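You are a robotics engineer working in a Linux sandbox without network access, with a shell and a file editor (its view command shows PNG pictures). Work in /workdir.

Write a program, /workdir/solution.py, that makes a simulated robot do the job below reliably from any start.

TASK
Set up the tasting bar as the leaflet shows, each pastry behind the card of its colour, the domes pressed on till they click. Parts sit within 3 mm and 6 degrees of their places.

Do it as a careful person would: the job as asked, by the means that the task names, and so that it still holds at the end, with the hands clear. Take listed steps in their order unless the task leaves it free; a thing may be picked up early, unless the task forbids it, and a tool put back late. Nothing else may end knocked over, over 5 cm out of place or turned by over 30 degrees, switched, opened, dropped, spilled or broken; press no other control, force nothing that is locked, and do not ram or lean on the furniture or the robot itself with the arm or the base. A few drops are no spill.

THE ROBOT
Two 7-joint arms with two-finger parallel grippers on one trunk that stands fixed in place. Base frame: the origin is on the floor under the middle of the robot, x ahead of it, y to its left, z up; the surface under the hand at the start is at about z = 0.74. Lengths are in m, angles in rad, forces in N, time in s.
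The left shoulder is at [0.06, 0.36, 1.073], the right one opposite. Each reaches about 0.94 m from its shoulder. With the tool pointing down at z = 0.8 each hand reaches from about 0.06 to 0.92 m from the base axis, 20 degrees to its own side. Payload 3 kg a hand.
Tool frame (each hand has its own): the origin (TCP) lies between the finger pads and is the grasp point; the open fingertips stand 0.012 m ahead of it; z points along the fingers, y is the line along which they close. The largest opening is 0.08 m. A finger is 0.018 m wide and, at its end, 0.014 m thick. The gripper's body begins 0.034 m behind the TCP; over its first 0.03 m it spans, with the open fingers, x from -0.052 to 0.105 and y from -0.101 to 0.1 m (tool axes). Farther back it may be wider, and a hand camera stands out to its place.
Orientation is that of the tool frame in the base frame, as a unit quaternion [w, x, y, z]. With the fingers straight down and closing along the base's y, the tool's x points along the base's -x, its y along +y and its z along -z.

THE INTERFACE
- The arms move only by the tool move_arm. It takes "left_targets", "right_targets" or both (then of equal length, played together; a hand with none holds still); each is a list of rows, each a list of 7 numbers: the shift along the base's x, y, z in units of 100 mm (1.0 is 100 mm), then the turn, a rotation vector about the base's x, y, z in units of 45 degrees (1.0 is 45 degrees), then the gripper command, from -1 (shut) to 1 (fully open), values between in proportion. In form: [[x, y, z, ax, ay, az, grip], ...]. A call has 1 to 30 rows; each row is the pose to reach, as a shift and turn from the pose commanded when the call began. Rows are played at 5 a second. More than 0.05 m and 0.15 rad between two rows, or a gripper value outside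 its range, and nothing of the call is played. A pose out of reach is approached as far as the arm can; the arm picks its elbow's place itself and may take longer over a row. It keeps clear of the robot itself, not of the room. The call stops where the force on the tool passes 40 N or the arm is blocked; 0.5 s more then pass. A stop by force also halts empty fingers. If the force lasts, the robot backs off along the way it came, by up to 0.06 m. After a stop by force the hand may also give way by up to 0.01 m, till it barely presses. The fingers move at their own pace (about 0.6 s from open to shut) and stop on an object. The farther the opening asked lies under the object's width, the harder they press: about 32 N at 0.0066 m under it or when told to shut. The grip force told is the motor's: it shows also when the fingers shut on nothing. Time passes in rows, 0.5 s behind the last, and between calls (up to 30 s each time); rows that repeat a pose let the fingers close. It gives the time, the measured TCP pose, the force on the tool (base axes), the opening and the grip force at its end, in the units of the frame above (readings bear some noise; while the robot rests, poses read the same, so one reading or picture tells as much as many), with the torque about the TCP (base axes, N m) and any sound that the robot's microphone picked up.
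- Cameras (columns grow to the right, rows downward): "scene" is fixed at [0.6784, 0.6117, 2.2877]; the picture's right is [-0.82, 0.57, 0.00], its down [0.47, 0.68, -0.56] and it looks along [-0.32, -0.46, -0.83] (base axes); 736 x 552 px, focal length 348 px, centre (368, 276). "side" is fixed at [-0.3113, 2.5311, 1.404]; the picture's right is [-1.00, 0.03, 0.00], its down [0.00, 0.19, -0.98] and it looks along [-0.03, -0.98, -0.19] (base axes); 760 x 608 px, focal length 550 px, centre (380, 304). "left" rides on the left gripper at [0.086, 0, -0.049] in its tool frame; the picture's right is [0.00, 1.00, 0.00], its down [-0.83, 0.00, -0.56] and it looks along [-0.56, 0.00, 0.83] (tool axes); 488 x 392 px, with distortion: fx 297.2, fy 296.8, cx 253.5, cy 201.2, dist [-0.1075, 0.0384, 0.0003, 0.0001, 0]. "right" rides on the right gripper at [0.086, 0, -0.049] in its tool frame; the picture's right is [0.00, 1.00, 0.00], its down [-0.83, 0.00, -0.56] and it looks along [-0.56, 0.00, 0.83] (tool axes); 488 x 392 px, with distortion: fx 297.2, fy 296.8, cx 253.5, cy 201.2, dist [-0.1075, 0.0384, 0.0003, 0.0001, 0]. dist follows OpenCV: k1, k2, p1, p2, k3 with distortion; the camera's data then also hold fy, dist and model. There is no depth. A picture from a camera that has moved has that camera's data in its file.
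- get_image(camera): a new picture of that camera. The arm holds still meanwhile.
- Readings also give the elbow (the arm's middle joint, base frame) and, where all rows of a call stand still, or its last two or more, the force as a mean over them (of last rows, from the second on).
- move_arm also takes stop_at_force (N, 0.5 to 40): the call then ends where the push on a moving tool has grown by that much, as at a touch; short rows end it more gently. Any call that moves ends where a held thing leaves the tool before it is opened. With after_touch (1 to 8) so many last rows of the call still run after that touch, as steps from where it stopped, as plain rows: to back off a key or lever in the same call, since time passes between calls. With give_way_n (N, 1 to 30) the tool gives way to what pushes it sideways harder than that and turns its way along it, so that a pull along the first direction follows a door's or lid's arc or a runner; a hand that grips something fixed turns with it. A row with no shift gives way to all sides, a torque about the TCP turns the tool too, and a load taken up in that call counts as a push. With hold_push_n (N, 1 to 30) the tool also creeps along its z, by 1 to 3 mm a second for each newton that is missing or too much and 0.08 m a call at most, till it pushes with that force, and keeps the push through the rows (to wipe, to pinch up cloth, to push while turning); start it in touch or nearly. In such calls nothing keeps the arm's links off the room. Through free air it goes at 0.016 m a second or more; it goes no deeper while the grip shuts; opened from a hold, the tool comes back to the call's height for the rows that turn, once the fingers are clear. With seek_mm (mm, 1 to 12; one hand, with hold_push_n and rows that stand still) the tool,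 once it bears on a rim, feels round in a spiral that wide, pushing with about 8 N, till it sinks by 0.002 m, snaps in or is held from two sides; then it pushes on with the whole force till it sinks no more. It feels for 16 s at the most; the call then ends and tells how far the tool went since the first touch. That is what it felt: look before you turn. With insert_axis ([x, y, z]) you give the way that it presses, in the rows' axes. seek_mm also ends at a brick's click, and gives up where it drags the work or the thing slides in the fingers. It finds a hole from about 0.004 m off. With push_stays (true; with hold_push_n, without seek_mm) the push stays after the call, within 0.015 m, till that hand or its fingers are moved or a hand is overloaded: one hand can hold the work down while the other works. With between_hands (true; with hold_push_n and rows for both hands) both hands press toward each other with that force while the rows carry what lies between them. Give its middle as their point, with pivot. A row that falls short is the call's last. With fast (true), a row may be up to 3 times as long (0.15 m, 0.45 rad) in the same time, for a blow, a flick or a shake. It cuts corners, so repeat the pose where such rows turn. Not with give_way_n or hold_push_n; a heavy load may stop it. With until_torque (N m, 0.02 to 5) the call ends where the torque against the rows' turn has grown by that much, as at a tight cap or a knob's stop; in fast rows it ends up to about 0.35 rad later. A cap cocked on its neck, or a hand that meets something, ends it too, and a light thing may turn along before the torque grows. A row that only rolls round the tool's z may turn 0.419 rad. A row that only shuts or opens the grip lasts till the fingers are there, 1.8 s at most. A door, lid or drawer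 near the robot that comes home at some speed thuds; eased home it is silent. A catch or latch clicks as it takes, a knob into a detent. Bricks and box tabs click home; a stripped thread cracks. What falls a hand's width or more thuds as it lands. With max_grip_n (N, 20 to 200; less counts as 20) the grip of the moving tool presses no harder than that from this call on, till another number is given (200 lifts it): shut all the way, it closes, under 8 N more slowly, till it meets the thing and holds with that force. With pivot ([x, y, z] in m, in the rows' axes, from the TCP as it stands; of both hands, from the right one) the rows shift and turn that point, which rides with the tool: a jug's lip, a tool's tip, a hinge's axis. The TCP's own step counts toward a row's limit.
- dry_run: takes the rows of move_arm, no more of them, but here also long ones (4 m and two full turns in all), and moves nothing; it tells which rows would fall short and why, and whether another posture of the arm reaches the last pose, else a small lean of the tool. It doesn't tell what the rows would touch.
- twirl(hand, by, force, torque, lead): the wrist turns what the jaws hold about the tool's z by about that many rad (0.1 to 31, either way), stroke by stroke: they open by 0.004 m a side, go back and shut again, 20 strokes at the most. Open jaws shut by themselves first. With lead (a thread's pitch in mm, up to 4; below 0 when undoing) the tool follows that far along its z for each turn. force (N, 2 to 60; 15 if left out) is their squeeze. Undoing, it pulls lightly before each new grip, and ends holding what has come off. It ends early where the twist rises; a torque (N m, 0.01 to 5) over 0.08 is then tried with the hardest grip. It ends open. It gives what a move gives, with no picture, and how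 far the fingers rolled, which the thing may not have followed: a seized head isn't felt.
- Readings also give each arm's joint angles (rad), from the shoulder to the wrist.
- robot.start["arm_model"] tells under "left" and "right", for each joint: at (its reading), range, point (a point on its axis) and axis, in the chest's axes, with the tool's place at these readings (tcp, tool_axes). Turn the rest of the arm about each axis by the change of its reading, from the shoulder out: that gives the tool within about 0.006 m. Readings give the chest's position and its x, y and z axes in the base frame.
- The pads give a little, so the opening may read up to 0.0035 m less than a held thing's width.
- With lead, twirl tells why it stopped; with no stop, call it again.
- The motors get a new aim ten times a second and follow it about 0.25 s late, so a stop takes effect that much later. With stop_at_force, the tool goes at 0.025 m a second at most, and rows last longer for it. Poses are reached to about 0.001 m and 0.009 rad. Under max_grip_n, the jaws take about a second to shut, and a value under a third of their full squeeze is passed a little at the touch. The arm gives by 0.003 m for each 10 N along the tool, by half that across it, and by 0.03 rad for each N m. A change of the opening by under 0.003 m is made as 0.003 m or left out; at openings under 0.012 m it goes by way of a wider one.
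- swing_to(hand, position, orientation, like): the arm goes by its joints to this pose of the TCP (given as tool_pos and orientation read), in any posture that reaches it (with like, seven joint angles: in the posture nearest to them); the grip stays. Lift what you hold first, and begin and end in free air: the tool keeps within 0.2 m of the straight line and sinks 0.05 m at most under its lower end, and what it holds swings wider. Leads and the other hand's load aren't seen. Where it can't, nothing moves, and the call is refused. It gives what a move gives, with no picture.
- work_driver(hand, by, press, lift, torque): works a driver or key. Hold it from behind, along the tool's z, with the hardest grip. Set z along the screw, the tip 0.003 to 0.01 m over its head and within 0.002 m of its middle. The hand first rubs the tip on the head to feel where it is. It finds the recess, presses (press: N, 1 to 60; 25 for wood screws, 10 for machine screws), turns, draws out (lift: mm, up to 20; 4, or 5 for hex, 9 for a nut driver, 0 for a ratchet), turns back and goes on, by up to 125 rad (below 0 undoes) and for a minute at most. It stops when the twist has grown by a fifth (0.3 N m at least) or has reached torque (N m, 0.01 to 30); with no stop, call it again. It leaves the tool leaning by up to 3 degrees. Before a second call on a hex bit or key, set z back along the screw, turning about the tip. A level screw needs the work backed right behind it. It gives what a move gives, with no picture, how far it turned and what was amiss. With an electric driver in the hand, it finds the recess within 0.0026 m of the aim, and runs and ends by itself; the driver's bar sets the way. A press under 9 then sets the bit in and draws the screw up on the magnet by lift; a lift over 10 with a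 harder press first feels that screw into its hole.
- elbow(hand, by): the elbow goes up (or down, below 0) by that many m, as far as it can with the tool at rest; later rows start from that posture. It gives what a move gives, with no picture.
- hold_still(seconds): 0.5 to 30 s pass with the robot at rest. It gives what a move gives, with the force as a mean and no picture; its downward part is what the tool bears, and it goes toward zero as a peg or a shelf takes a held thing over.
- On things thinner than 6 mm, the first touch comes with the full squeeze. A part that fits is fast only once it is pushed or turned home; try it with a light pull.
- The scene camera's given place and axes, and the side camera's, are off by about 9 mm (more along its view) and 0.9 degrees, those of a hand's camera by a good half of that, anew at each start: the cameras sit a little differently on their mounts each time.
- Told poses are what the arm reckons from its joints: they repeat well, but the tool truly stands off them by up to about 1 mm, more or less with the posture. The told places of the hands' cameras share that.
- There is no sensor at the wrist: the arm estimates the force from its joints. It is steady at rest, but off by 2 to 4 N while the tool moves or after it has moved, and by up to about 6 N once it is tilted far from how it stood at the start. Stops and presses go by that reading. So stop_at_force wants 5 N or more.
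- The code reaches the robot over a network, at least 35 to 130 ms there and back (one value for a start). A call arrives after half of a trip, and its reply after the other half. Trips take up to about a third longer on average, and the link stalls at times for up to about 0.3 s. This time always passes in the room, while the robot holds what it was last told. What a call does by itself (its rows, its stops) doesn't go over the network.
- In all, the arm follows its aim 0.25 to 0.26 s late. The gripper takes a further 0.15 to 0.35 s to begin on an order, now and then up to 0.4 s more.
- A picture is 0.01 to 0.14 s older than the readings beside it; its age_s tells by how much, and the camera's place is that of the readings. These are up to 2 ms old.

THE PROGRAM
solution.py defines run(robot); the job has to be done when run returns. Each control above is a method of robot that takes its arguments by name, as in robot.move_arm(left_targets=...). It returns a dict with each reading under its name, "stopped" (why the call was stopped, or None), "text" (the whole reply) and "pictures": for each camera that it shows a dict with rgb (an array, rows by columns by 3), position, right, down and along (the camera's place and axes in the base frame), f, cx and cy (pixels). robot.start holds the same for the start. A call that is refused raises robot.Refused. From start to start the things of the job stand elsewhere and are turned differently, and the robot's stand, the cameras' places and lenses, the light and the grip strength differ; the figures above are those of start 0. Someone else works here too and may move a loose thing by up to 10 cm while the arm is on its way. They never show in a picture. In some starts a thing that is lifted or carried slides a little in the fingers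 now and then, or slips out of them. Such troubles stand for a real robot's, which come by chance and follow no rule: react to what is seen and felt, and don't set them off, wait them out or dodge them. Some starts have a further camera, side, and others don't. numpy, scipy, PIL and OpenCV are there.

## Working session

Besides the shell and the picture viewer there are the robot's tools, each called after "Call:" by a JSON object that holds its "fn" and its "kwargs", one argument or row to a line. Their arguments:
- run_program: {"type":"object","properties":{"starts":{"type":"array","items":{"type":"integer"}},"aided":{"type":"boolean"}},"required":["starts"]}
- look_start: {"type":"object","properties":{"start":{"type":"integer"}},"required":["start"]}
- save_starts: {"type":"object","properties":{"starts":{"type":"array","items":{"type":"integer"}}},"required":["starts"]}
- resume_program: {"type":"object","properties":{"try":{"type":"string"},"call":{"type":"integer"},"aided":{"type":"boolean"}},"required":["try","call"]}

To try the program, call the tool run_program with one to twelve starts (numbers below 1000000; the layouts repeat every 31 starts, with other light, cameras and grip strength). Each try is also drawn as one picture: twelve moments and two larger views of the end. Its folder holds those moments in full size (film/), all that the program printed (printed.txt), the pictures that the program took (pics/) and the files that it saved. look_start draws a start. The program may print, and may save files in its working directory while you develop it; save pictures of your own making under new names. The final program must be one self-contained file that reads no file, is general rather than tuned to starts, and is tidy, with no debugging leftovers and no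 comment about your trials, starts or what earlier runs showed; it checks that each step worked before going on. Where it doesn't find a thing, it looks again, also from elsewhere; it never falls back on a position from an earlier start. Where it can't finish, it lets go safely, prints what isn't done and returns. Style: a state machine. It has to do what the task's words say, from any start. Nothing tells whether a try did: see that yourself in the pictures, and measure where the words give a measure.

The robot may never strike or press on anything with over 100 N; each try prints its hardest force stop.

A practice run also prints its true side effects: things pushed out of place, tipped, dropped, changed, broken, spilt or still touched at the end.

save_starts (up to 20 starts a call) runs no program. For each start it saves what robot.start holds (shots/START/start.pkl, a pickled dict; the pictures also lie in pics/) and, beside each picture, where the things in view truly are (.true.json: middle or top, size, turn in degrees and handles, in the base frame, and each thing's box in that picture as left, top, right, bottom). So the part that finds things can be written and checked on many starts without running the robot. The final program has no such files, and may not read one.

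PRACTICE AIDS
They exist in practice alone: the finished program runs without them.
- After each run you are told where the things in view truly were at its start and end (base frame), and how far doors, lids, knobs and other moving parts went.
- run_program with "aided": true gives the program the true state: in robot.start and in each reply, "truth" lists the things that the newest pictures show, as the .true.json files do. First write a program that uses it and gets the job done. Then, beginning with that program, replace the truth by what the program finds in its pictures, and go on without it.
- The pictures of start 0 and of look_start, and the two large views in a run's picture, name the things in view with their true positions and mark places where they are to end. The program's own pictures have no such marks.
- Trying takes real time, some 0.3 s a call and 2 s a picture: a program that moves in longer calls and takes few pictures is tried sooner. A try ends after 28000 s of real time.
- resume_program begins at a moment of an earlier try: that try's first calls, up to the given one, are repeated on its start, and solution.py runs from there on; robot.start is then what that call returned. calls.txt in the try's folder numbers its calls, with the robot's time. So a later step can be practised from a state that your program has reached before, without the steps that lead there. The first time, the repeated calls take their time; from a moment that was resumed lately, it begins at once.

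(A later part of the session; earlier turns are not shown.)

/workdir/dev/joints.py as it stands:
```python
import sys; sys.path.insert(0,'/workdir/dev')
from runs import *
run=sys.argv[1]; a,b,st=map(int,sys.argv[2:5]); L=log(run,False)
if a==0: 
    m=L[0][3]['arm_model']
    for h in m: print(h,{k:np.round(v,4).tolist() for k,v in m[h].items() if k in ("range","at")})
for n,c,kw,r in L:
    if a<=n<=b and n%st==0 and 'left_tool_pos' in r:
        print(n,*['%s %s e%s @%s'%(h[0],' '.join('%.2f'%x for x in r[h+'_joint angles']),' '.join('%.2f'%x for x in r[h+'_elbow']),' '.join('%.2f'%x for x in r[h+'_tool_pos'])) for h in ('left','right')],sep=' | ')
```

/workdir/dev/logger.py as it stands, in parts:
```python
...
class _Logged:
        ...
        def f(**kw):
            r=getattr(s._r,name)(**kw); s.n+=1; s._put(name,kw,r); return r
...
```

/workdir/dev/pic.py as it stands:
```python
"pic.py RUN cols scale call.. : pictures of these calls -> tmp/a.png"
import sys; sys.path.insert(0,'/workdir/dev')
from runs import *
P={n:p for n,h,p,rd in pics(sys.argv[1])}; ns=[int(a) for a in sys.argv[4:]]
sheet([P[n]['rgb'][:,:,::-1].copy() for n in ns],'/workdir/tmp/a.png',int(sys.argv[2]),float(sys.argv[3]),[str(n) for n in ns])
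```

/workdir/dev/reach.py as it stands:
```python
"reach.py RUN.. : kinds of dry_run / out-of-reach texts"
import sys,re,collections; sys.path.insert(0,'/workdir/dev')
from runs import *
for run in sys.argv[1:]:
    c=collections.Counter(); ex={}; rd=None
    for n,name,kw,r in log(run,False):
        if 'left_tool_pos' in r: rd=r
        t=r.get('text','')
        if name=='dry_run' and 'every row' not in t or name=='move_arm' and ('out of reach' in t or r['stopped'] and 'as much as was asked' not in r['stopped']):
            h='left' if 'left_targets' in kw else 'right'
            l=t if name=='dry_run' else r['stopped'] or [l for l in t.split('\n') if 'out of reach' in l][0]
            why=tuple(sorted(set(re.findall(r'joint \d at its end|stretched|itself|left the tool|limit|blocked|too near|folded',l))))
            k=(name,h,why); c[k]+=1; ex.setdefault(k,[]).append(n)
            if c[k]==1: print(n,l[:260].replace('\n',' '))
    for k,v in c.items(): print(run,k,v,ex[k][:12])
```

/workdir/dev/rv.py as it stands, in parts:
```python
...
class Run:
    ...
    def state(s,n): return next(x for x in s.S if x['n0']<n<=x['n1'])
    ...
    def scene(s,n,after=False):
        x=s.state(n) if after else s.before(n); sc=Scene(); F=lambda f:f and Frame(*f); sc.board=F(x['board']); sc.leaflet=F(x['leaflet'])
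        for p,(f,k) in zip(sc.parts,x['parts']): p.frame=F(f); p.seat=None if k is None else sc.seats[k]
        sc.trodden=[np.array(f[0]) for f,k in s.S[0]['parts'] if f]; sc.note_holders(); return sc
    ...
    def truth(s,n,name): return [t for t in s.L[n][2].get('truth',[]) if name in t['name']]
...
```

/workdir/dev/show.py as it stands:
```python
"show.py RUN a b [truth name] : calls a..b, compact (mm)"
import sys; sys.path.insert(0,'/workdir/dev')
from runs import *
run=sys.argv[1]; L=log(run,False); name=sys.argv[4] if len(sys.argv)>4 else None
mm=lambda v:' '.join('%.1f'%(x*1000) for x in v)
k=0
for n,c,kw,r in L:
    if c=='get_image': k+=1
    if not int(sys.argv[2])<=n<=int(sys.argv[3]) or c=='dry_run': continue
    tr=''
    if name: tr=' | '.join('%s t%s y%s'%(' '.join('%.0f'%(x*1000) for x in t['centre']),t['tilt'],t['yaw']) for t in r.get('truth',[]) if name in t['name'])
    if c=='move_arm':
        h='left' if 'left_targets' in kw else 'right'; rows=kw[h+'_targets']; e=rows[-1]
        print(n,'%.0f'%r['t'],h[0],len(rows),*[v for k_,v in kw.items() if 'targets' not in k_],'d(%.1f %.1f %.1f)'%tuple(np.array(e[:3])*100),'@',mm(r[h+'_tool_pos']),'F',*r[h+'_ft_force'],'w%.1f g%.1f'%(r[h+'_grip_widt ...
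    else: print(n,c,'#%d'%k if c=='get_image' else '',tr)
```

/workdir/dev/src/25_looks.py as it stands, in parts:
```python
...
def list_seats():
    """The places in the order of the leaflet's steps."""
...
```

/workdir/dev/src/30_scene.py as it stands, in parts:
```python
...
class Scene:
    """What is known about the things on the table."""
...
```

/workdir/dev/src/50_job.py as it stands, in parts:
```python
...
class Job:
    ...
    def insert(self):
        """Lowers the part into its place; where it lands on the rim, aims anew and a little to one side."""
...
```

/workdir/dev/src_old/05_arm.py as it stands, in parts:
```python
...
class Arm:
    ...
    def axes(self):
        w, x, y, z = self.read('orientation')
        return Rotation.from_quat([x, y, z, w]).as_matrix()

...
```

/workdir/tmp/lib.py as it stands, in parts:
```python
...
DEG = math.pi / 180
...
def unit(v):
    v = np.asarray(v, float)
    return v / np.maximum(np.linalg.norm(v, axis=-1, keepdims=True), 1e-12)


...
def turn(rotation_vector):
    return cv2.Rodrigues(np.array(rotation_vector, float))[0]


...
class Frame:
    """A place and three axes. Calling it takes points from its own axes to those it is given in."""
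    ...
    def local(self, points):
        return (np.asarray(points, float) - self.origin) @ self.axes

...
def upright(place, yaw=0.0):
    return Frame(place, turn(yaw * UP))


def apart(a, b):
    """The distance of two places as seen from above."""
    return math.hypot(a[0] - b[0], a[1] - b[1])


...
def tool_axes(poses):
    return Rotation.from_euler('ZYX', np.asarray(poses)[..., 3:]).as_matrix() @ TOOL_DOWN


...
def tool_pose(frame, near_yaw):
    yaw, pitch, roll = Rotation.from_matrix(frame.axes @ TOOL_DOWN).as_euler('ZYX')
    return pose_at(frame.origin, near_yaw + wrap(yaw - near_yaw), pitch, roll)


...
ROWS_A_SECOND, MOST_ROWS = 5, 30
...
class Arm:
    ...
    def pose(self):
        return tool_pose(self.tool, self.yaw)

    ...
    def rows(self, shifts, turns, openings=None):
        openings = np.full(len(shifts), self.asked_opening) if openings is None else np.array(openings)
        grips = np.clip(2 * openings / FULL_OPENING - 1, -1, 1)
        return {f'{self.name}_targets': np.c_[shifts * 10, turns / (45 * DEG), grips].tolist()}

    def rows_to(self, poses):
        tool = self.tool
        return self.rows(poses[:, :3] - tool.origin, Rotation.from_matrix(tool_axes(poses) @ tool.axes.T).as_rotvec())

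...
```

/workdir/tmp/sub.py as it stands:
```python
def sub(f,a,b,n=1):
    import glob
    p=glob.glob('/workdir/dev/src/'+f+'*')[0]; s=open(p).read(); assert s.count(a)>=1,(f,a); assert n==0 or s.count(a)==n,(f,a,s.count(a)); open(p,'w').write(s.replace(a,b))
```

```bash
cd /workdir
cat > dev/ev.py <<'E'
"ev.py RUN.. : newest truth of each thing against its seat (mm)"
import sys; sys.path.insert(0,'/workdir/dev')
from rv import *
TN={'cup':'cup','pastry':'bak','card':'flav','rod':'rod','sign':'tasting sign','toothpick pot':'pot'}
for run in sys.argv[1:]:
    R=Run(run); ns=[n for n in R.L if R.L[n][2].get('truth')][::-1]
    B=[t for n in ns for t in R.truth(n,'board')][0]; board=upright((*B['centre'][:2],.74),B['yaw']*DEG); o=[]
    for seat in list_seats():
        if seat.kind.name not in TN: continue
        at=board(seat.frame.origin); c=None
        for n in ns[:150]:
            c=[t for t in R.truth(n,TN[seat.kind.name]) if (seat.flavour or '') in t['name'] and apart(t['centre'],at)<.012]
            if c: break
        if not c: o.append(seat.kind.name[:2]+':--'); continue
        t=c[0]; d=(board.local(t['centre'])-seat.frame.origin)*1e3; dz=d[2]-{'cup':10,'pastry':12,'card':18,'rod':65.5,'sign':20,'toothpick pot':32}[seat.kind.name]
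        o.append('%s:%.1f,%.1f'%(seat.kind.name[:2],d[0],d[1])+('z%.0f'%dz if abs(dz)>1.5 else '')+('t%d'%t['tilt'] if t['tilt']>2 else '')+('!' if math.hypot(*d[:2])>2.5 else ''))
    print(run,*o)
E
python3 dev/ev.py 023_start{1,4,5,6,19,23,25,28} 022_start0; python3 - <<'E'
import sys; sys.path.insert(0,'/workdir/dev')
from rv import *
R=Run('023_start1'); print(R.L[300][2]['truth'][:2])
E
```

```text
023_start1 cu:-1.0,0.5 cu:-1.0,0.5 cu:0.0,-0.5 cu:0.0,0.5 pa:-4.0,0.5! pa:-4.0,2.5! pa:-1.0,-0.5 pa:-2.0,1.5 ca:-0.0,-0.5t4 ca:-1.0,0.5 ca:0.0,-0.5t4 ca:0.0,0.5 to:-1.0,0.5 ro:0.0,0.5 ro:-1.0,0.5 si:--
023_start4 cu:0.7,0.6 cu:0.8,0.1 cu:1.0,0.7 cu:0.1,-0.7 pa:2.7,1.4! pa:-0.2,0.2 pa:3.1,1.5! pa:0.2,0.3 ca:0.1,1.5 ca:0.2,0.0t4 ca:-0.6,0.6 ca:-0.5,-0.8t4 to:0.4,-0.0 ro:0.6,0.6 ro:0.1,0.7 si:--
023_start5 cu:-0.1,1.4 cu:-1.1,1.1 cu:1.0,0.9 cu:0.0,1.6 pa:-3.1,1.3! pa:-2.0,-1.9! pa:-- pa:-0.1,3.6! ca:-0.2,-0.6t5 ca:-0.2,0.1 ca:0.8,0.9 ca:-- to:0.1,0.3 ro:-1.0,1.0 ro:0.1,1.0 si:0.0,1.5
023_start6 cu:-0.0,-1.6 cu:-0.0,0.2 cu:0.0,-0.1 cu:0.0,1.6 pa:2.0,-1.5 pa:0.0,-0.8 pa:-0.9,-1.1 pa:-0.1,3.6! ca:-0.2,-1.6t4 ca:0.8,0.2 ca:-0.2,-0.2 ca:0.9,0.6 to:0.1,0.3 ro:-1.0,0.0 ro:0.2,0.0 si:0.1,-0.5
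023_start19 cu:-0.0,1.0 cu:1.0,1.3 cu:1.0,0.7 cu:0.0,0.1 pa:-1.1,3.0! pa:1.0,1.3 pa:-0.0,0.7 pa:-0.0,2.1 ca:-0.1,-0.0t4 ca:0.9,0.3 ca:0.9,-0.3t3 ca:0.9,-0.9t5 to:1.1,-1.6 ro:1.0,0.8 ro:-- si:--
023_start23 cu:-0.3,1.9 cu:-1.2,1.9 cu:-1.0,1.0 cu:-- pa:-0.3,1.9 pa:-1.2,1.9 pa:-3.0,-0.1! pa:-- ca:-0.5,0.8 ca:-0.4,0.9 ca:-0.2,-0.0 ca:-1.2,1.0 to:-0.8,0.1 ro:-0.1,1.3 ro:0.3,-0.2 si:0.1,0.6
023_start25 cu:-0.8,0.7 cu:-0.5,-0.5 cu:-1.1,-0.5 cu:0.6,1.1 pa:-2.9,-0.0! pa:-0.5,-0.5 pa:-3.0,-0.3! pa:-0.2,3.2! ca:-0.2,0.4 ca:-0.8,0.3 ca:-0.4,0.1 ca:-- to:0.8,-0.8 ro:0.2,0.2 ro:0.3,0.3 si:-0.3,-0.2
023_start28 cu:0.7,-0.6 cu:-1.1,-0.3 cu:-0.0,1.3 cu:0.2,0.7 pa:0.9,-2.6! pa:-1.0,-1.3 pa:-- pa:0.2,0.7 ca:1.3,0.3 ca:0.5,-0.3 ca:0.7,-0.8t4 ca:-- to:0.4,0.0 ro:-- ro:-- si:--
022_start0 cu:-1.0,0.5 cu:-1.0,0.5 cu:-1.0,0.5 cu:0.0,0.5 pa:-2.0,-0.5 pa:-1.0,-1.5 pa:-0.0,-0.5 pa:0.0,-0.5 ca:-0.0,-1.5t4 ca:0.0,0.5t4 ca:-1.0,1.5t5 ca:-1.0,0.5 to:-- ro:-1.0,0.5 ro:0.0,0.5 si:0.0,0.5
[{'name': 'tasting board', 'centre': [0.62, 0.05, 0.755], 'size': [0.4, 0.145, 0.03], 'yaw': -90.0, 'tilt': 0, 'foot_top_z': [0.74, 0.77]}, {'name': 'sample cup', 'centre': [0.62, 0.116, 0.772], 'size': [0.052, 0.052, 0.02], 'yaw': -74.0, 'tilt': 0, 'foot_top_z': [0.762, 0.782]}]
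```

```bash
cd /workdir && python3 dev/reach.py 023_start{1,4,5,6,19,23,25,28} | cut -c1-300
```

```text
605 stopped in row 4 (right hand): the held thing left the tool; the commanded pose is now the measured one
670 left hand would fall short: row 4, 5 (row 4: joint 7 at its end (1 is at the shoulder); short by 0.011 m and 0.646 rad; another posture of the arm reaches the last pose)
687 right hand would fall short: row 4, 5 (row 4: joint 7 at its end (1 is at the shoulder); short by 0.011 m and 0.646 rad; another posture of the arm reaches the last pose)
023_start1 ('move_arm', 'right', ('left the tool',)) 1 [605]
023_start1 ('dry_run', 'left', ('joint 7 at its end',)) 1 [670]
023_start1 ('dry_run', 'right', ('joint 7 at its end',)) 1 [687]
203 left hand would fall short: row 3, 4 (row 3: the arm is stretched; short by 0.025 m and 0.14 rad; no clear posture reaches the last pose from here; it does with the tool turned by [0.209, -0.471, -0.087] rad about the base axes)
438 right hand would fall short: row 3, 4 (row 3: joint 2, 7 at its end (1 is at the shoulder); short by 0.011 m and 0.838 rad; another posture of the arm reaches the last pose)
463 right hand would fall short: row 3, 4 (row 3: joint 7 at its end (1 is at the shoulder); short by 0.032 m and 0.942 rad; another posture of the arm reaches the last pose)
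023_start4 ('dry_run', 'left', ('stretched',)) 3 [203, 204, 205]
023_start4 ('dry_run', 'right', ()) 1 [438]
023_start4 ('dry_run', 'right', ('joint 7 at its end',)) 3 [463, 490, 541]
238 left hand would fall short: row 4 (row 4: the arm is stretched; short by 0.167 m and 4.067 rad; another posture of the arm reaches the last pose)
674 right hand would fall short: row 3, 4 (row 3: joint 2, 7 at its end (1 is at the shoulder); short by 0.091 m and 1.902 rad; another posture of the arm reaches the last pose)
853 left hand would fall short: row 4, 5 (row 4: joint 7 at its end (1 is at the shoulder); short by 0.011 m and 0.628 rad; another posture of the arm reaches the last pose)
870 right hand would fall short: row 4, 5 (row 4: joint 7 at its end (1 is at the shoulder); short by 0.011 m and 0.628 rad; another posture of the arm reaches the last pose)
023_start5 ('dry_run', 'left', ('stretched',)) 7 [238, 239, 240, 241, 242, 243, 244]
023_start5 ('dry_run', 'right', ()) 4 [674, 676, 733, 735]
023_start5 ('dry_run', 'left', ('joint 7 at its end',)) 2 [853, 1024]
023_start5 ('dry_run', 'right', ('joint 7 at its end',)) 2 [870, 1041]
63 stopped in row 7 (left hand): the held thing left the tool; the commanded pose is now the measured one
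673 right hand would fall short: row 4, 5 (row 4: joint 7 at its end (1 is at the shoulder); short by 0.015 m and 0.698 rad; another posture of the arm reaches the last pose)
023_start6 ('move_arm', 'left', ('left the tool',)) 3 [63, 155, 251]
023_start6 ('dry_run', 'right', ('joint 7 at its end',)) 1 [673]
62 stopped in row 7 (left hand): the held thing left the tool; the commanded pose is now the measured one
577 right hand would fall short: row 4, 5 (row 4: joint 2, 7 at its end (1 is at the shoulder); short by 0.111 m and 1.885 rad; another posture of the arm reaches the last pose)
645 left hand would fall short: row 3, 4 (row 3: joint 2, 7 at its end (1 is at the shoulder); short by 0.012 m and 0.297 rad; another posture of the arm reaches the last pose)
840 stopped in row 7 (right hand): the held thing left the tool; the commanded pose is now the measured one
023_start19 ('move_arm', 'left', ('left the tool',)) 1 [62]
023_start19 ('dry_run', 'right', ()) 2 [577, 579]
023_start19 ('dry_run', 'left', ()) 2 [645, 647]
023_start19 ('move_arm', 'right', ('left the tool',)) 1 [840]
170 left hand would fall short: row 4, 5 (row 4: the arm is stretched; short by 0.106 m and 3.56 rad; another posture of the arm reaches the last pose)
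023_start23 ('dry_run', 'left', ('stretched',)) 7 [170, 171, 172, 173, 174, 175, 176]
169 left hand would fall short: row 4, 5 (row 4: the arm is stretched; short by 0.158 m and 3.421 rad; another posture of the arm reaches the last pose)
172 right hand would fall short: row 3, 4 (row 3: joint 7 at its end (1 is at the shoulder); short by 0.054 m and 0.716 rad; another posture of the arm reaches the last pose)
363 left hand would fall short: row 4, 5 (row 4: joint 7 at its end (1 is at the shoulder); short by 0.01 m and 0.628 rad; another posture of the arm reaches the last pose)
023_start25 ('dry_run', 'left', ('stretched',)) 2 [169, 170]
023_start25 ('dry_run', 'right', ('joint 7 at its end',)) 6 [172, 380, 795, 796, 885, 1028]
023_start25 ('dry_run', 'left', ('joint 7 at its end',)) 2 [363, 1011]
240 stopped in row 13 (left hand): the arm was blocked (hand on something outside); the commanded pose is now the measured one
244 left hand would fall short: row 4, 5 (row 4: joint 2, 7 at its end (1 is at the shoulder); short by 0.088 m and 2.025 rad; another posture of the arm reaches the last pose)
267 left hand would fall short: row 3, 4 (row 3: the arm is stretched; short by 0.157 m and 0.995 rad; no clear posture reaches the last pose from here)
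302 left hand would fall short: row 4, 5 (row 4: joint 7 at its end (1 is at the shoulder); short by 0.011 m and 0.646 rad; another posture of the arm reaches the last pose)
319 right hand would fall short: row 4, 5 (row 4: joint 7 at its end (1 is at the shoulder); short by 0.011 m and 0.646 rad; another posture of the arm reaches the last pose)
705 right hand would fall short: row 3, 4 (row 3: joint 2, 7 at its end (1 is at the shoulder); short by 0.064 m and 1.745 rad; another posture of the arm reaches the last pose)
952 right hand would fall short: row 2, 3 (row 2: the arm is stretched; short by 0.002 m and 0.401 rad; no clear posture reaches the last pose from here; it does with the tool turned by [0.017, -0.262, 0.0] rad about the base axes)
023_start28 ('move_arm', 'left', ('blocked',)) 2 [240, 241]
023_start28 ('dry_run', 'left', ()) 2 [244, 246]
023_start28 ('dry_run', 'left', ('stretched',)) 9 [267, 268, 269, 330, 331, 332, 333, 334, 335]
023_start28 ('dry_run', 'left', ('joint 7 at its end',)) 6 [302, 387, 874, 965, 1058, 1242]
023_start28 ('dry_run', 'right', ('joint 7 at its end',)) 6 [319, 404, 891, 982, 1075, 1259]
023_start28 ('dry_run', 'right', ()) 2 [705, 707]
023_start28 ('dry_run', 'right', ('stretched',)) 1 [952]
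```

```bash
cd /workdir && cat > dev/dry.py <<'E'
"dry.py RUN n.. : rows of dry runs as poses"
import sys; sys.path.insert(0,'/workdir/dev')
from rv import *
R=Run(sys.argv[1])
for n in map(int,sys.argv[2:]):
    name,kw,r=R.L[n]; h='left' if 'left_targets' in kw else 'right'; rd=R.rd[n-1]; rows=np.array(kw[h+'_targets'])
    tool=Frame(rd[h+'_tool_pos'],Rotation.from_quat(np.roll(rd[h+'_orientation'],-1)).as_matrix()); f=lambda p:'%.2f %.2f %.2f y%.0f p%.0f'%(*p[:3],*p[3:5]/DEG)
    print(n,R.state(n)['state'],h,f(tool_pose(tool,0)),'J',*np.round(rd[h+'_joint angles'],2))
    print('   ',' | '.join(f(tool_pose(Frame(tool.origin+x[:3]/10,turn(x[3:6]*45*DEG)@tool.axes),0))+' (%.0f)'%(np.linalg.norm(x[3:6])*45) for x in rows)); print('   ',r['text'][:150])
E
python3 dev/dry.py 023_start1 670; python3 dev/dry.py 023_start5 238 674;  python3 dev/dry.py 023_start6 673; python3 dev/dry.py 023_start4 203 438 463; python3 dev/dry.py 023_start19 577 645; python3 dev/dry.py 023_start28 244 267 952; python3 dev/joints.py 023_start1 0 0 1
```

```text
670 survey left 0.62 0.56 1.04 y70 p10 J -0.46 0.24 0.09 1.82 0.12 1.21 0.8
    0.62 0.56 1.04 y70 p10 (0) | 0.65 0.48 1.04 y-10 p3 (80) | 0.67 0.40 1.04 y-90 p-3 (160) | 0.70 0.32 1.04 y-170 p-10 (121) | 0.70 0.32 1.04 y-170 p-10 (121)
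    left hand would fall short: row 4, 5 (row 4: joint 7 at its end (1 is at the shoulder); short by 0.011 m and 0.646 rad; another posture of the arm rea
238 approach left 0.42 0.48 1.12 y-0 p15 J -0.35 -0.39 0.06 2.31 -0.05 1.47 -0.29
    0.42 0.48 1.12 y-0 p15 (0) | 0.58 0.35 1.12 y-70 p24 (71) | 0.75 0.23 1.12 y-140 p33 (141) | 0.91 0.10 1.12 y150 p42 (151) | 0.91 0.10 0.83 y150 p42 (151) | 0.91 0.10 0.83 y150 p42 (151)
    left hand would fall short: row 4 (row 4: the arm is stretched; short by 0.167 m and 4.067 rad; another posture of the arm reaches the last pose)
674 survey right 0.75 -0.29 0.88 y-179 p10 J -0.28 0.65 0.42 1.77 -0.45 0.63 -2.77
    0.75 -0.29 0.88 y-179 p10 (0) | 0.58 -0.39 1.00 y90 p12 (90) | 0.42 -0.48 1.12 y-0 p15 (179) | 0.42 -0.48 1.12 y-0 p15 (179)
    right hand would fall short: row 3, 4 (row 3: joint 2, 7 at its end (1 is at the shoulder); short by 0.091 m and 1.902 rad; another posture of the arm
673 approach right 0.58 -0.42 0.91 y-31 p0 J -0.04 0.17 -0.07 2.31 0.02 0.67 0.42
    0.58 -0.42 0.91 y-31 p0 (0) | 0.64 -0.33 0.89 y39 p3 (70) | 0.69 -0.24 0.86 y109 p7 (141) | 0.75 -0.15 0.84 y180 p10 (149) | 0.75 -0.15 0.84 y180 p10 (149)
    right hand would fall short: row 4, 5 (row 4: joint 7 at its end (1 is at the shoulder); short by 0.015 m and 0.698 rad; another posture of the arm re
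203 survey left 0.60 0.00 1.00 y45 p10 J 0.53 0.39 0.02 1.71 0.18 1.09 1.25
    0.60 0.00 1.00 y45 p10 (0) | 0.72 0.13 0.97 y-11 p10 (56) | 0.85 0.26 0.94 y-67 p10 (112) | 0.85 0.26 0.94 y-67 p10 (112)
    left hand would fall short: row 3, 4 (row 3: the arm is stretched; short by 0.025 m and 0.14 rad; no clear posture reaches the last pose from here; it
438 carry right 0.78 -0.15 0.81 y1 p-10 J 0.18 0.91 0.13 1.43 -0.25 0.65 0.42
    0.78 -0.15 0.81 y1 p-10 (0) | 0.73 -0.12 0.83 y93 p-10 (92) | 0.68 -0.10 0.85 y-176 p-10 (177) | 0.68 -0.10 0.85 y-176 p-10 (177)
    right hand would fall short: row 3, 4 (row 3: joint 2, 7 at its end (1 is at the shoulder); short by 0.011 m and 0.838 rad; another posture of the arm
463 carry right 0.79 -0.31 0.81 y1 p-10 J -0.05 0.83 0.14 1.58 -0.2 0.57 0.18
    0.79 -0.31 0.82 y1 p-10 (0) | 0.73 -0.16 0.84 y92 p-9 (91) | 0.67 -0.02 0.85 y-176 p-9 (177) | 0.67 -0.02 0.85 y-176 p-9 (177)
    right hand would fall short: row 3, 4 (row 3: joint 7 at its end (1 is at the shoulder); short by 0.032 m and 0.942 rad; another posture of the arm re
577 approach right 0.61 0.34 0.88 y-131 p34 J 0.56 1.32 0.72 0.84 -1.02 0.62 -2.7
    0.61 0.34 0.88 y-131 p34 (0) | 0.55 0.06 0.96 y152 p28 (76) | 0.48 -0.21 1.04 y76 p21 (153) | 0.42 -0.48 1.12 y0 p15 (132) | 0.42 -0.48 1.12 y0 p15 (132)
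    right hand would fall short: row 4, 5 (row 4: joint 2, 7 at its end (1 is at the shoulder); short by 0.111 m and 1.885 rad; another posture of the arm
645 carry left 0.78 -0.04 0.81 y1 p-10 J 0.42 1.25 0.22 0.78 -0.35 0.98 0.66
    0.78 -0.04 0.88 y1 p-10 (0) | 0.67 0.15 0.88 y-90 p-10 (91) | 0.56 0.33 0.88 y179 p-10 (178) | 0.56 0.33 0.85 y179 p-10 (178)
    left hand would fall short: row 3, 4 (row 3: joint 2, 7 at its end (1 is at the shoulder); short by 0.012 m and 0.297 rad; another posture of the arm 
244 survey left 0.90 0.12 0.85 y160 p35 J -0.08 1.3 0.63 0.96 -0.9 0.48 -2.84
    0.90 0.12 0.85 y160 p35 (0) | 0.74 0.24 0.94 y-133 p28 (67) | 0.58 0.36 1.03 y-67 p22 (134) | 0.42 0.48 1.12 y0 p15 (160) | 0.42 0.48 1.12 y0 p15 (160)
    left hand would fall short: row 4, 5 (row 4: joint 2, 7 at its end (1 is at the shoulder); short by 0.088 m and 2.025 rad; another posture of the arm 
267 survey left 0.60 -0.00 1.00 y45 p10 J 0.38 0.4 0.19 1.71 0.11 1.08 1.29
    0.60 -0.00 1.00 y45 p10 (0) | 0.75 0.06 0.97 y-16 p10 (60) | 0.91 0.12 0.94 y-76 p10 (121) | 0.91 0.12 0.94 y-76 p10 (121)
    left hand would fall short: row 3, 4 (row 3: the arm is stretched; short by 0.157 m and 0.995 rad; no clear posture reaches the last pose from here)
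952 survey right 0.83 -0.29 0.94 y-54 p10 J 0.04 0.99 0.02 0.86 0.13 1.39 0.98
    0.83 -0.29 0.94 y-54 p10 (0) | 0.83 -0.29 0.94 y5 p10 (60) | 0.83 -0.29 0.94 y5 p10 (60)
    right hand would fall short: row 2, 3 (row 2: the arm is stretched; short by 0.002 m and 0.401 rad; no clear posture reaches the last pose from here; 
left {'at': [0.2169, 0.1094, 0.1431, 2.1042, -0.0196, 0.9296, 0.3712], 'range': [[-2.8623, 2.8623], [-1.7279, 1.7279], [-2.8623, 2.8623], [0.1047, 3.0369], [-2.8623, 2.8623], [-0.576, 3.1241], [-3.6477, 2.0769]]}
right {'at': [0.147, -0.2162, 0.121, 2.366, 0.0305, 0.9908, 0.248], 'range': [[-2.8623, 2.8623], [-1.7279, 1.7279], [-2.8623, 2.8623], [0.1047, 3.0369], [-2.8623, 2.8623], [-0.576, 3.1241], [-3.6477, 2.0769]]}
0 | l 0.22 0.11 0.14 2.10 -0.02 0.93 0.37 e0.17 0.32 1.38 @0.59 0.16 1.01 | r 0.15 -0.22 0.12 2.37 0.03 0.99 0.25 e0.07 -0.35 1.40 @0.51 -0.23 1.05
```

```bash
cd /workdir && python3 - <<'E'
import sys; sys.path.insert(0,'tmp')
from sub import sub
sub('05','''    def rows_to(self, poses):
        tool = self.tool
        return self.rows(poses[:, :3] - tool.origin, Rotation.from_matrix(tool_axes(poses) @ tool.axes.T).as_rotvec())
''','''    def rows_to(self, poses):
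        tool = self.tool
        turns = Rotation.from_matrix(tool_axes(poses) @ tool.axes.T).as_rotvec()
        past_half_turn = np.abs(turns[:, 2] - (poses[:, 3] - self.pose[3])) > math.pi
        turns[past_half_turn] -= 2 * math.pi * unit(turns[past_half_turn])
        return self.rows(poses[:, :3] - tool.origin, turns)
''')
sub('05','''        for part in np.array_split(np.array(poses), math.ceil(len(poses) / MOST_ROWS)):''','''        calls = max(len(poses) / MOST_ROWS, np.ptp(np.array(poses)[:, 3]) / (130 * DEG))
        for part in np.array_split(np.array(poses), math.ceil(calls)):''')
sub('05','(100 * DEG) + 1e-9','(45 * DEG) + 1e-9')
E
grep -n "purple_pastry" runs/023_start28/trace.txt | head -8 | cut -c1-200; python3 dev/show.py 023_start28 232 243 | cut -c1-200; python3 dev/joints.py 023_start28 239 241 1; python3 dev/pic.py 023_start28 2 1.2 238
```

```text
66:234 326 choose > APPROACH purple_pastry l cost 13 yaw -200>-134 pitch 35 Seat
67:234 335 approach > GRASP purple_pastry l M(0.3,0.3 0.87 87)
68:238 344 grasp > SURVEY purple_pastry l left17.7 !!the hand met something on its way down
69:243 398 survey > SURVEY purple_pastry l Rcu(1.2,-0.0 0.97 271) Rpa(-1.5,-0.4 1.00 229) Rpa(-0.1,0.3 0.85 268) Rpa(1.2,-0.2 0.84 257) missing rod
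70:291 447 survey > CHOOSE purple_pastry l Rcu(1.1,-0.0 0.97 322) Rpa(-1.4,-0.4 1.00 233) Rpa(-0.1,0.3 0.83 264) Rpa(1.2,-0.2 0.84 256) missing rod
71:325 447 choose > APPROACH purple_pastry l cost 17 yaw -200>-134 pitch 35 Seat
72:325 461 approach > CHOOSE purple_pastry l !!the hand did not get over it
73:330 461 choose > APPROACH purple_pastry l cost 20 yaw -200>-134 pitch 35 Seat
232 325 l 3 d(0.0 0.0 0.0) @ 632.5 231.2 800.6 F -0.4 0.0 -1.5 w45.8 g0.0   
233 326 l 6 d(0.0 0.0 60.0) @ 632.7 231.2 861.4 F -0.8 -1.4 -1.8 w45.8 g0.1   
234 get_image #60 
235 328 l 3 d(0.0 0.0 0.0) @ 632.7 231.2 861.3 F -0.9 -1.3 -1.9 w55.9 g0.1   
237 335 l 30 d(267.1 -114.6 -31.0) @ 899.8 117.0 830.2 F 3.7 1.2 0.8 w55.9 g0.0   
238 get_image #61 
239 336 l 2 d(-0.2 -0.5 -4.9) @ 899.1 116.1 825.4 F 2.2 0.9 0.8 w55.9 g0.1   
240 339 l 13 5.0 d(0.5 0.4 -51.1) @ 907.0 116.9 793.7 F 1.6 1.9 1.6 w55.9 g0.0 row 13 (left): arm was blocked (hand on so  
241 340 l 5 5.0 d(-7.4 -0.4 -19.4) @ 899.9 116.4 787.7 F 2.3 0.3 1.6 w55.9 g0.1 row 4 (left): arm was blocked (hand on som  
242 342 l 4 5.0 d(-0.3 0.1 -13.4) @ 905.8 116.9 792.0 F 3.3 1.1 1.4 w55.9 g0.1   
243 344 l 6 d(0.0 0.0 72.4) @ 900.2 116.4 846.4 F 2.5 2.0 1.2 w55.9 g0.0   
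239 | l -0.07 1.34 0.64 0.92 -0.93 0.47 -2.83 e0.38 0.33 1.08 @0.90 0.12 0.83 | r -0.33 -0.39 0.04 2.31 -0.06 1.47 -0.28 e0.02 -0.34 1.40 @0.42 -0.48 1.12
240 | l -0.02 1.47 0.63 0.77 -0.91 0.43 -2.89 e0.38 0.32 1.04 @0.91 0.12 0.79 | r -0.33 -0.39 0.04 2.31 -0.06 1.47 -0.28 e0.02 -0.34 1.40 @0.42 -0.48 1.12
241 | l -0.03 1.45 0.62 0.81 -0.91 0.46 -2.87 e0.38 0.32 1.05 @0.90 0.12 0.79 | r -0.33 -0.39 0.04 2.31 -0.06 1.47 -0.28 e0.02 -0.34 1.40 @0.42 -0.48 1.12
```

```bash
cd /workdir && grep -h "sign" runs/023_start4/trace.txt | grep -v survey | head -5| cut -c1-200;  grep -h "sign" runs/023_start23/trace.txt | head -5| cut -c1-200; echo; grep -h "brown_card" runs/023_start5/trace.txt | head -12 | cut -c1-220; echo;  grep -h "brown_card" runs/023_start28/trace.txt | head -16 | cut -c1-220
```

```text
635 902 choose > APPROACH sign r cost 3 yaw 88>94 pitch 0 Seat
635 913 approach > GRASP sign r M(1.2,12.0 0.98 215) M(-2.4,-40.9 0.63 111) M(0.3,-0.0 0.70 102)
641 920 grasp > SURVEY sign r !!not between the fingers
697 987 choose > APPROACH sign r cost 5 yaw 88>94 pitch 0 Seat
697 997 approach > GRASP sign r M(1.1,11.6 0.96 213) M(-2.6,-43.1 0.65 116) M(0.3,-0.0 0.70 102)
580 776 choose > APPROACH sign l cost 3 yaw -92>-93 pitch 0 Seat
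580 783 approach > SURVEY sign l M(-0.2,-0.0 0.96 180) M(1.2,24.7 0.59 95) !!not where it was
585 851 survey > CHOOSE sign l Rto(1.3,0.7 0.71 135) Rdo(0.4,0.3 0.96 129) Rdo(0.7,0.2 0.90 138) Rdo(1.1,-0.3 0.97 95) Rro(0.6,0.1 0.84 354) Rro(-0.1,-0.7 0.94 453) Rca(-0.1,0.1 1.00 143) Rca(0.5,-0.0
638 851 choose > APPROACH sign r cost 3 yaw 88>87 pitch 0 Seat
638 863 approach > GRASP sign r M(0.5,8.5 0.89 197) M(-1.5,-33.3 0.74 128) M(0.9,-0.0 0.78 108)

377 509 choose > APPROACH brown_card r cost 6 yaw 4>-3 pitch -10 Seat
377 521 approach > GRASP brown_card r M(-0.4,-1.1 0.95 57) M(4.0,-1.4 0.45 26) M(0.6,1.1 0.31 18) M(-1.2,-0.1 0.67 41)
384 530 grasp > CARRY brown_card r M(1.4,0.6 0.73 44) H(-0.0,0.0 p0.9 y0.1 0.90 64)
391 535 carry > AIM brown_card r
393 538 aim > INSERT brown_card r H(0.0,-0.0 p0.1 y-0.1 0.90 64) B(0.6,0.4 0.96 156) H(-0.3,-0.0 p0.6 y-0.0 0.62 44) B(0.3,1.0 0.92 85)
397 544 insert > AIM brown_card r left10.0
401 544 aim > INSERT brown_card r H(-5.8,1.6 p1.4 y-0.4 0.86 61) B(0.1,0.7 0.93 77)
402 549 insert > AIM brown_card r left13.6
406 549 aim > INSERT brown_card r H(-0.5,0.2 p2.1 y-0.7 0.74 53) B(0.2,0.8 0.90 81)
407 554 insert > AIM brown_card r left11.7
411 554 aim > INSERT brown_card r H(-0.6,0.1 p1.6 y-0.3 0.65 47) B(0.3,0.9 0.89 79)
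412 558 insert > AIM brown_card r left11.6

527 720 choose > APPROACH brown_card r cost 6 yaw -2>-4 pitch -10 Seat
527 725 approach > GRASP brown_card r M(0.4,-0.0 0.42 25) M(1.5,-3.8 0.42 25) M(1.5,0.2 0.40 23) M(3.2,-4.9 0.45 26) M(0.4,9.5 0.34 20)
531 735 grasp > CARRY brown_card r M(-2.4,-1.0 0.61 36) H(-0.0,0.0 p-0.6 y-1.0 0.46 33)
538 739 carry > AIM brown_card r
540 743 aim > INSERT brown_card r H(0.1,0.0 p0.4 y-2.2 0.53 39) B(0.1,1.0 0.92 129) H(-1.8,0.0 p1.8 y-0.3 0.63 46) B(-0.1,0.9 0.88 75)
544 748 insert > AIM brown_card r left12.2
548 748 aim > INSERT brown_card r H(0.7,-0.0 p-0.3 y-1.8 0.63 46) B(0.1,1.7 0.86 73)
549 753 insert > AIM brown_card r left11.2
553 753 aim > INSERT brown_card r H(-0.4,0.0 p0.9 y0.4 0.77 57) B(-0.2,1.0 0.84 70)
554 758 insert > AIM brown_card r left11.5
558 758 aim > INSERT brown_card r H(0.5,0.0 p-0.3 y-0.9 0.58 43) B(-0.0,1.2 0.84 71)
559 762 insert > AIM brown_card r left11.5
563 762 aim > INSERT brown_card r H(-0.1,0.0 p-0.0 y-0.5 0.58 43) B(-0.3,0.9 0.85 70)
564 767 insert > AIM brown_card r left11.9
568 767 aim > INSERT brown_card r H(0.5,0.0 p-0.4 y-0.5 0.65 48) B(0.0,1.1 0.84 70)
569 773 insert > AIM brown_card r left10.7
```

```bash
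cd /workdir && grep -h "rod" runs/023_start28/trace.txt | head -16 | cut -c1-150; python3 - <<'E'
import sys; sys.path.insert(0,'/workdir/dev')
from rv import *
R=Run('023_start28')
for n in (238,240,243,250,260,290):
    print(n,[(t['centre'],t['tilt']) for t in R.truth(n,'rod')])
sc=R.scene(239); print([(str(p),np.round(p.frame.origin,3).tolist()) for p in sc.parts if p.frame and not p.seat]); print(sc.leaflet.origin,sc.leaflet.yaw/DEG)
print(R.L[240][2]['text'][:600])
E
python3 dev/pic.py 023_start28 2 1.2 238 $(python3 -c "
import sys; sys.path.insert(0,'/workdir/dev')
from rv import *
R=Run('023_start28'); print(*[n for n in R.file if 243<n<270][1:4])")
```

```text
184 251 choose > APPROACH rod l cost 2 yaw -140>-144 pitch 0 Spot
184 256 approach > GRASP rod l M(0.3,-0.3 0.89 107)
188 265 grasp > CARRY rod l M(0.1,-0.0 0.86 103) H(0.0,-0.0 p0.2 y0.0 0.88 81)
195 269 carry > AIM rod l
197 273 aim > INSERT rod l H(0.1,0.0 p-0.2 y0.0 0.91 83) H(0.2,0.0 p-0.4 y-0.0 0.89 83)
201 277 insert > RELEASE rod l left3.0
204 281 release > CHECK rod l
206 281 check > CHOOSE rod l M(0.7,0.2 0.92 110)
243 398 survey > SURVEY purple_pastry l Rcu(1.2,-0.0 0.97 271) Rpa(-1.5,-0.4 1.00 229) Rpa(-0.1,0.3 0.85 268) Rpa(1.2,-0.2 0.84 257) missing rod
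291 447 survey > CHOOSE purple_pastry l Rcu(1.1,-0.0 0.97 322) Rpa(-1.4,-0.4 1.00 233) Rpa(-0.1,0.3 0.83 264) Rpa(1.2,-0.2 0.84 256) missing rod
335 510 survey > SURVEY purple_pastry l Rcu(1.2,0.1 0.97 270) Rpa(-1.4,-0.3 1.00 227) Rpa(0.0,0.4 0.88 275) Rpa(1.2,0.0 0.81 248) missing rod
376 556 survey > CHOOSE purple_pastry l Rcu(1.1,0.1 0.96 319) Rpa(-1.5,-0.5 0.99 231) Rpa(-0.1,0.4 0.83 265) Rpa(1.1,0.0 0.81 248) missing rod
811 1126 survey > SURVEY brown_card r Rcu(1.4,0.1 0.97 273) Rdo(-0.2,-0.3 1.00 156) Rdo(0.8,0.0 0.99 154) Rdo(0.7,-1.5 0.87 103) Rca(1.3,-0.7 0.84 138
863 1173 survey > CHOOSE brown_card r Rcu(1.3,0.1 0.96 317) Rdo(-0.2,-0.3 1.00 156) Rdo(1.0,0.5 1.00 153) Rdo(0.8,-1.4 0.97 115) Rca(1.8,-0.9 0.78 111
905 1258 survey > SURVEY brown_card r Rcu(1.4,0.2 0.99 277) Rdo(-0.0,-0.2 1.00 156) Rdo(0.9,0.2 1.00 154) Rdo(0.8,-0.7 0.98 117) Rca(1.3,-0.8 0.86 144
955 1305 survey > CHOOSE brown_card r Rcu(1.3,0.0 0.98 323) Rdo(-0.1,-0.2 1.00 156) Rdo(1.0,0.5 1.00 153) Rdo(0.6,-1.1 0.98 117) Rca(1.8,-0.8 0.78 132
238 [([0.775, 0.205, 0.813], 0), ([0.459, 0.439, 0.805], 0)]
240 [([0.776, 0.205, 0.814], 2), ([0.459, 0.439, 0.805], 0)]
243 [([0.775, 0.205, 0.813], 0), ([0.459, 0.439, 0.805], 0)]
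250 [([0.775, 0.205, 0.813], 0), ([0.459, 0.439, 0.805], 0)]
260 [([0.775, 0.205, 0.813], 0), ([0.459, 0.439, 0.805], 0)]
290 [([0.775, 0.205, 0.813], 0), ([0.459, 0.439, 0.805], 0)]
[('sign', [0.367, 0.19, 0.74]), ('toothpick pot', [0.449, -0.079, 0.74]), ('purple pastry', [0.9, 0.116, 0.744]), ('dome', [0.601, -0.235, 0.74]), ('dome', [0.501, -0.233, 0.74]), ('dome', [0.552, -0.366, 0.74]), ('dome', [0.334, -0.165, 0.74]), ('rod', [0.774, 0.205, 0.748]), ('rod', [0.46, 0.439, 0.74]), ('green card', [0.779, -0.167, 0.75]), ('yellow card', [0.772, -0.327, 0.75]), ('purple card', [0.782, -0.087, 0.75]), ('brown card', [0.775, -0.247, 0.75])]
[ 0.84313437 -0.16452104  0.74      ] -96.39394563056901
t: 339.2
left_tool_pos: [0.907, 0.1169, 0.7937]
left_orientation: [0.051, 0.934, -0.168, 0.312]
left_ft_force: [1.6, 1.9, 1.6]
left_moment: [-0.15, 0.22, -0.13]
left_grip_width: 0.0559
left_grasp_force: 0.0
left_joint angles: [-0.019, 1.466, 0.628, 0.768, -0.913, 0.435, -2.892]
left_elbow: [0.382, 0.3179, 1.0401]
right_tool_pos: [0.4195, -0.4801, 1.1201]
right_orientation: [-0.13, -0.001, 0.991, -0.002]
right_ft_force: [-0.9, -1.4, -1.2]
right_moment: [0.23, -0.21, -0.02]
right_grip_width: 0.0801
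right_grasp_force: 0.2
right_joint angles: [-0.332, -0.391, 0.044, 2.313, -0.063, 1.47, -0.281]
ri
```

View /workdir/tmp/a.png

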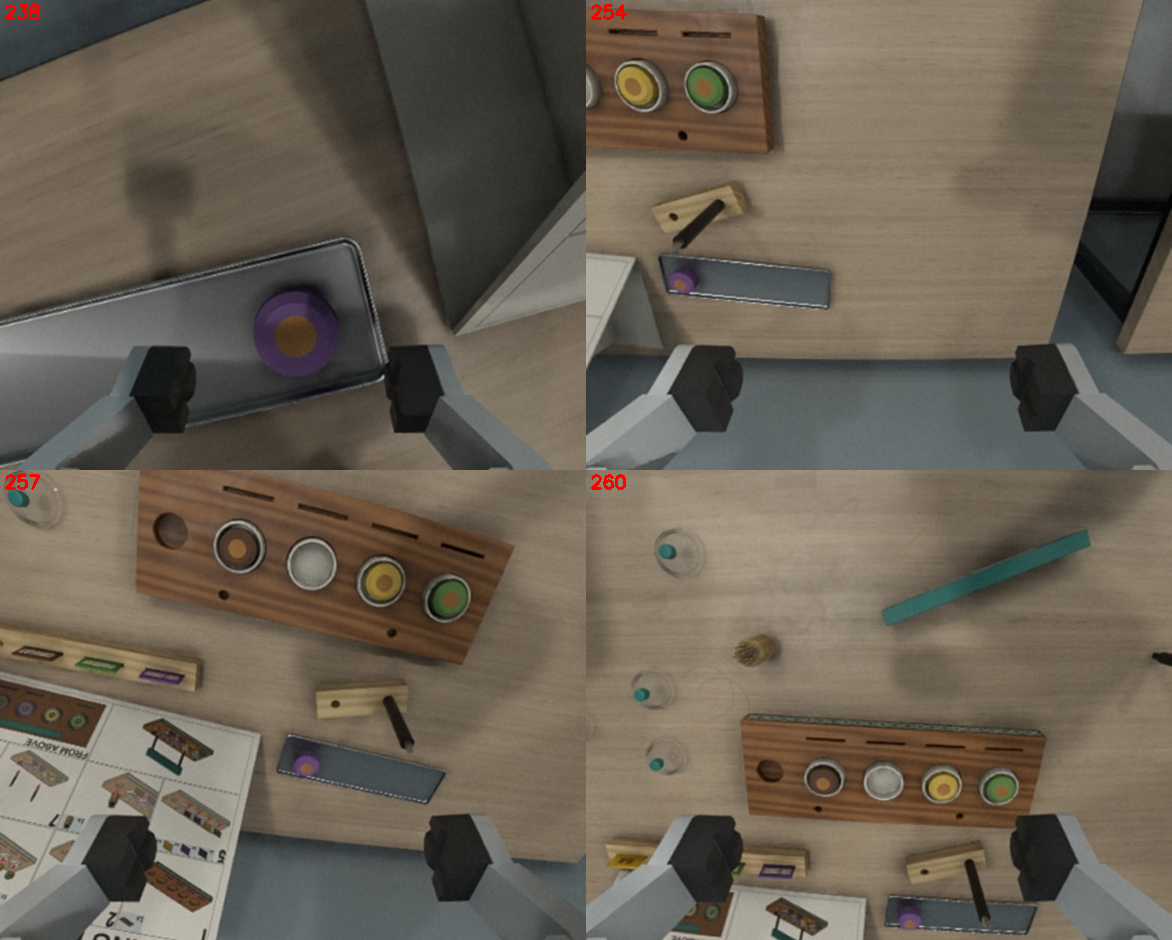

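```bash
cd /workdir && python3 - <<'E'
import sys; sys.path.insert(0,'/workdir/dev')
from rv import *
TN={'cup':'cup','pastry':'bak','card':'flav','rod':'rod','sign':'tasting sign','toothpick pot':'pot','dome':'dome'}
for run in ['022_start1','022_start6']+['023_start%d'%s for s in (1,4,6,19,28)]:
    R=Run(run); P=Scene().parts
    for i,x in enumerate(R.S):
        if x['next']=='SURVEY' and x['state'] in ('grasp','carry','aim','insert'):
            g=[y for y in R.S[:i+1] if y['state']=='grasp'][-1]; part=P[x['part']]
            ns=[n for n in range(g['n0']+1,x['n1']+1) if R.L[n][0]=='move_arm']; cl=[n for n in ns if 'max_grip_n' in R.L[n][1]]
            if not cl: continue
            st=[n for n in ns if n>cl[0] and R.L[n][2]['stopped'] and 'left the' in R.L[n][2]['stopped']]; n=(st or ns[-2:])[0]; r=R.L[n][2]; h='left' if 'left_targets' in R.L[n][1] else 'right'
            T=[t for t in R.truth(x['n1']+8,TN[part.name]) if (part.flavour or '') in t['name']]; t=T and min(T,key=lambda t:apart(t['centre'],r[h+'_tool_pos']))
            print(run,n,x['state'],part,x['part'],'stop' if st else '--','dt %.1f'%(r['t']-R.L[cl[0]][2]['t']),'dz %.0f dxy %.0f'%((r[h+'_tool_pos'][2]-g['goal'][2])*1e3,apart(r[h+'_tool_pos'],g['goal'])*1e3),t and 'lands %.0f from pick, z%.3f t%d'%(apart(t['centre'],g['goal'])*1e3,t['centre'][2],t['tilt']),r.get('heard') or '')
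E
python3 dev/slides.py 023_start{1,4,5,6,19,23,25,28} | cut -c1-150
```

```text
022_start1 183 carry cup 3 stop dt 4.6 dz 83 dxy 191 lands 133 from pick, z0.750 t0 
022_start1 251 carry cup 3 stop dt 4.7 dz 83 dxy 228 lands 215 from pick, z0.772 t0 
022_start1 780 aim dome 11 stop dt 10.7 dz 10 dxy 1 lands 4 from pick, z0.759 t0 
022_start1 3397 carry yellow card 17 stop dt 4.6 dz 61 dxy 1 lands 2 from pick, z0.768 t1 
022_start1 3863 grasp rod 15 stop dt 1.6 dz 31 dxy 1 lands 2 from pick, z0.805 t0 
022_start6 502 carry yellow card 17 stop dt 3.4 dz 84 dxy 55 lands 1 from pick, z0.768 t4 
023_start1 605 carry sign 0 stop dt 3.5 dz 64 dxy 37 lands 50 from pick, z0.749 t90 
023_start4 180 grasp green pastry 6 -- dt 5.3 dz 30 dxy 0 lands 1 from pick, z0.756 t0 
023_start6 63 carry cup 4 stop dt 4.0 dz 69 dxy 152 lands 93 from pick, z0.750 t0 
023_start6 155 carry cup 3 stop dt 3.8 dz 57 dxy 156 lands 111 from pick, z0.750 t0 
023_start6 251 aim cup 4 stop dt 6.5 dz 80 dxy 261 lands 261 from pick, z0.772 t0 
023_start19 62 carry cup 3 stop dt 4.0 dz 82 dxy 124 lands 125 from pick, z0.772 t0 
023_start19 221 grasp purple pastry 8 -- dt 6.0 dz 30 dxy 0 lands 2 from pick, z0.756 t0 
023_start19 336 grasp brown pastry 9 -- dt 4.7 dz 30 dxy 0 lands 2 from pick, z0.756 t0 
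023_start19 840 carry rod 15 stop dt 4.2 dz 99 dxy 111 lands 133 from pick, z0.748 t90 thud, thud
023_start28 1118 grasp rod 14 -- dt 1.8 dz 31 dxy 0 lands 393 from pick, z0.805 t0 
023_start1 cup 85:car(0,0,-6 t0)
023_start1 sign 605:car(-43,-31,-78 t90)
023_start1 carries 17
023_start4 carries 15
023_start5 brown card 424:ins(2,-0,1 t11) 429:ins(-1,-0,0 t1) 439:ins(-3,0,1 t7)
023_start5 carries 15
023_start6 cup 63:car(8,59,-70 t0)
023_start6 cup 155:car(15,42,-57 t0)
023_start6 cup 250:aim(-0,-0,-54 t0)
023_start6 cup 317:gra(0,1,-6 t0)
023_start6 carries 18
023_start19 cup 62:car(-0,-1,-60 t0)
023_start19 rod 840:car(8,21,-157 t90)
023_start19 carries 16
023_start23 carries 15
023_start25 brown card 586:ins(2,-0,0 t10) 636:ins(0,1,1 t4) 646:ins(-2,-0,-0 t5)
023_start25 rod 1155:aim(1,-1,-2 t1)
023_start25 carries 18
023_start28 purple card 515:gra(-0,0,-11 t1)
023_start28 carries 12
```

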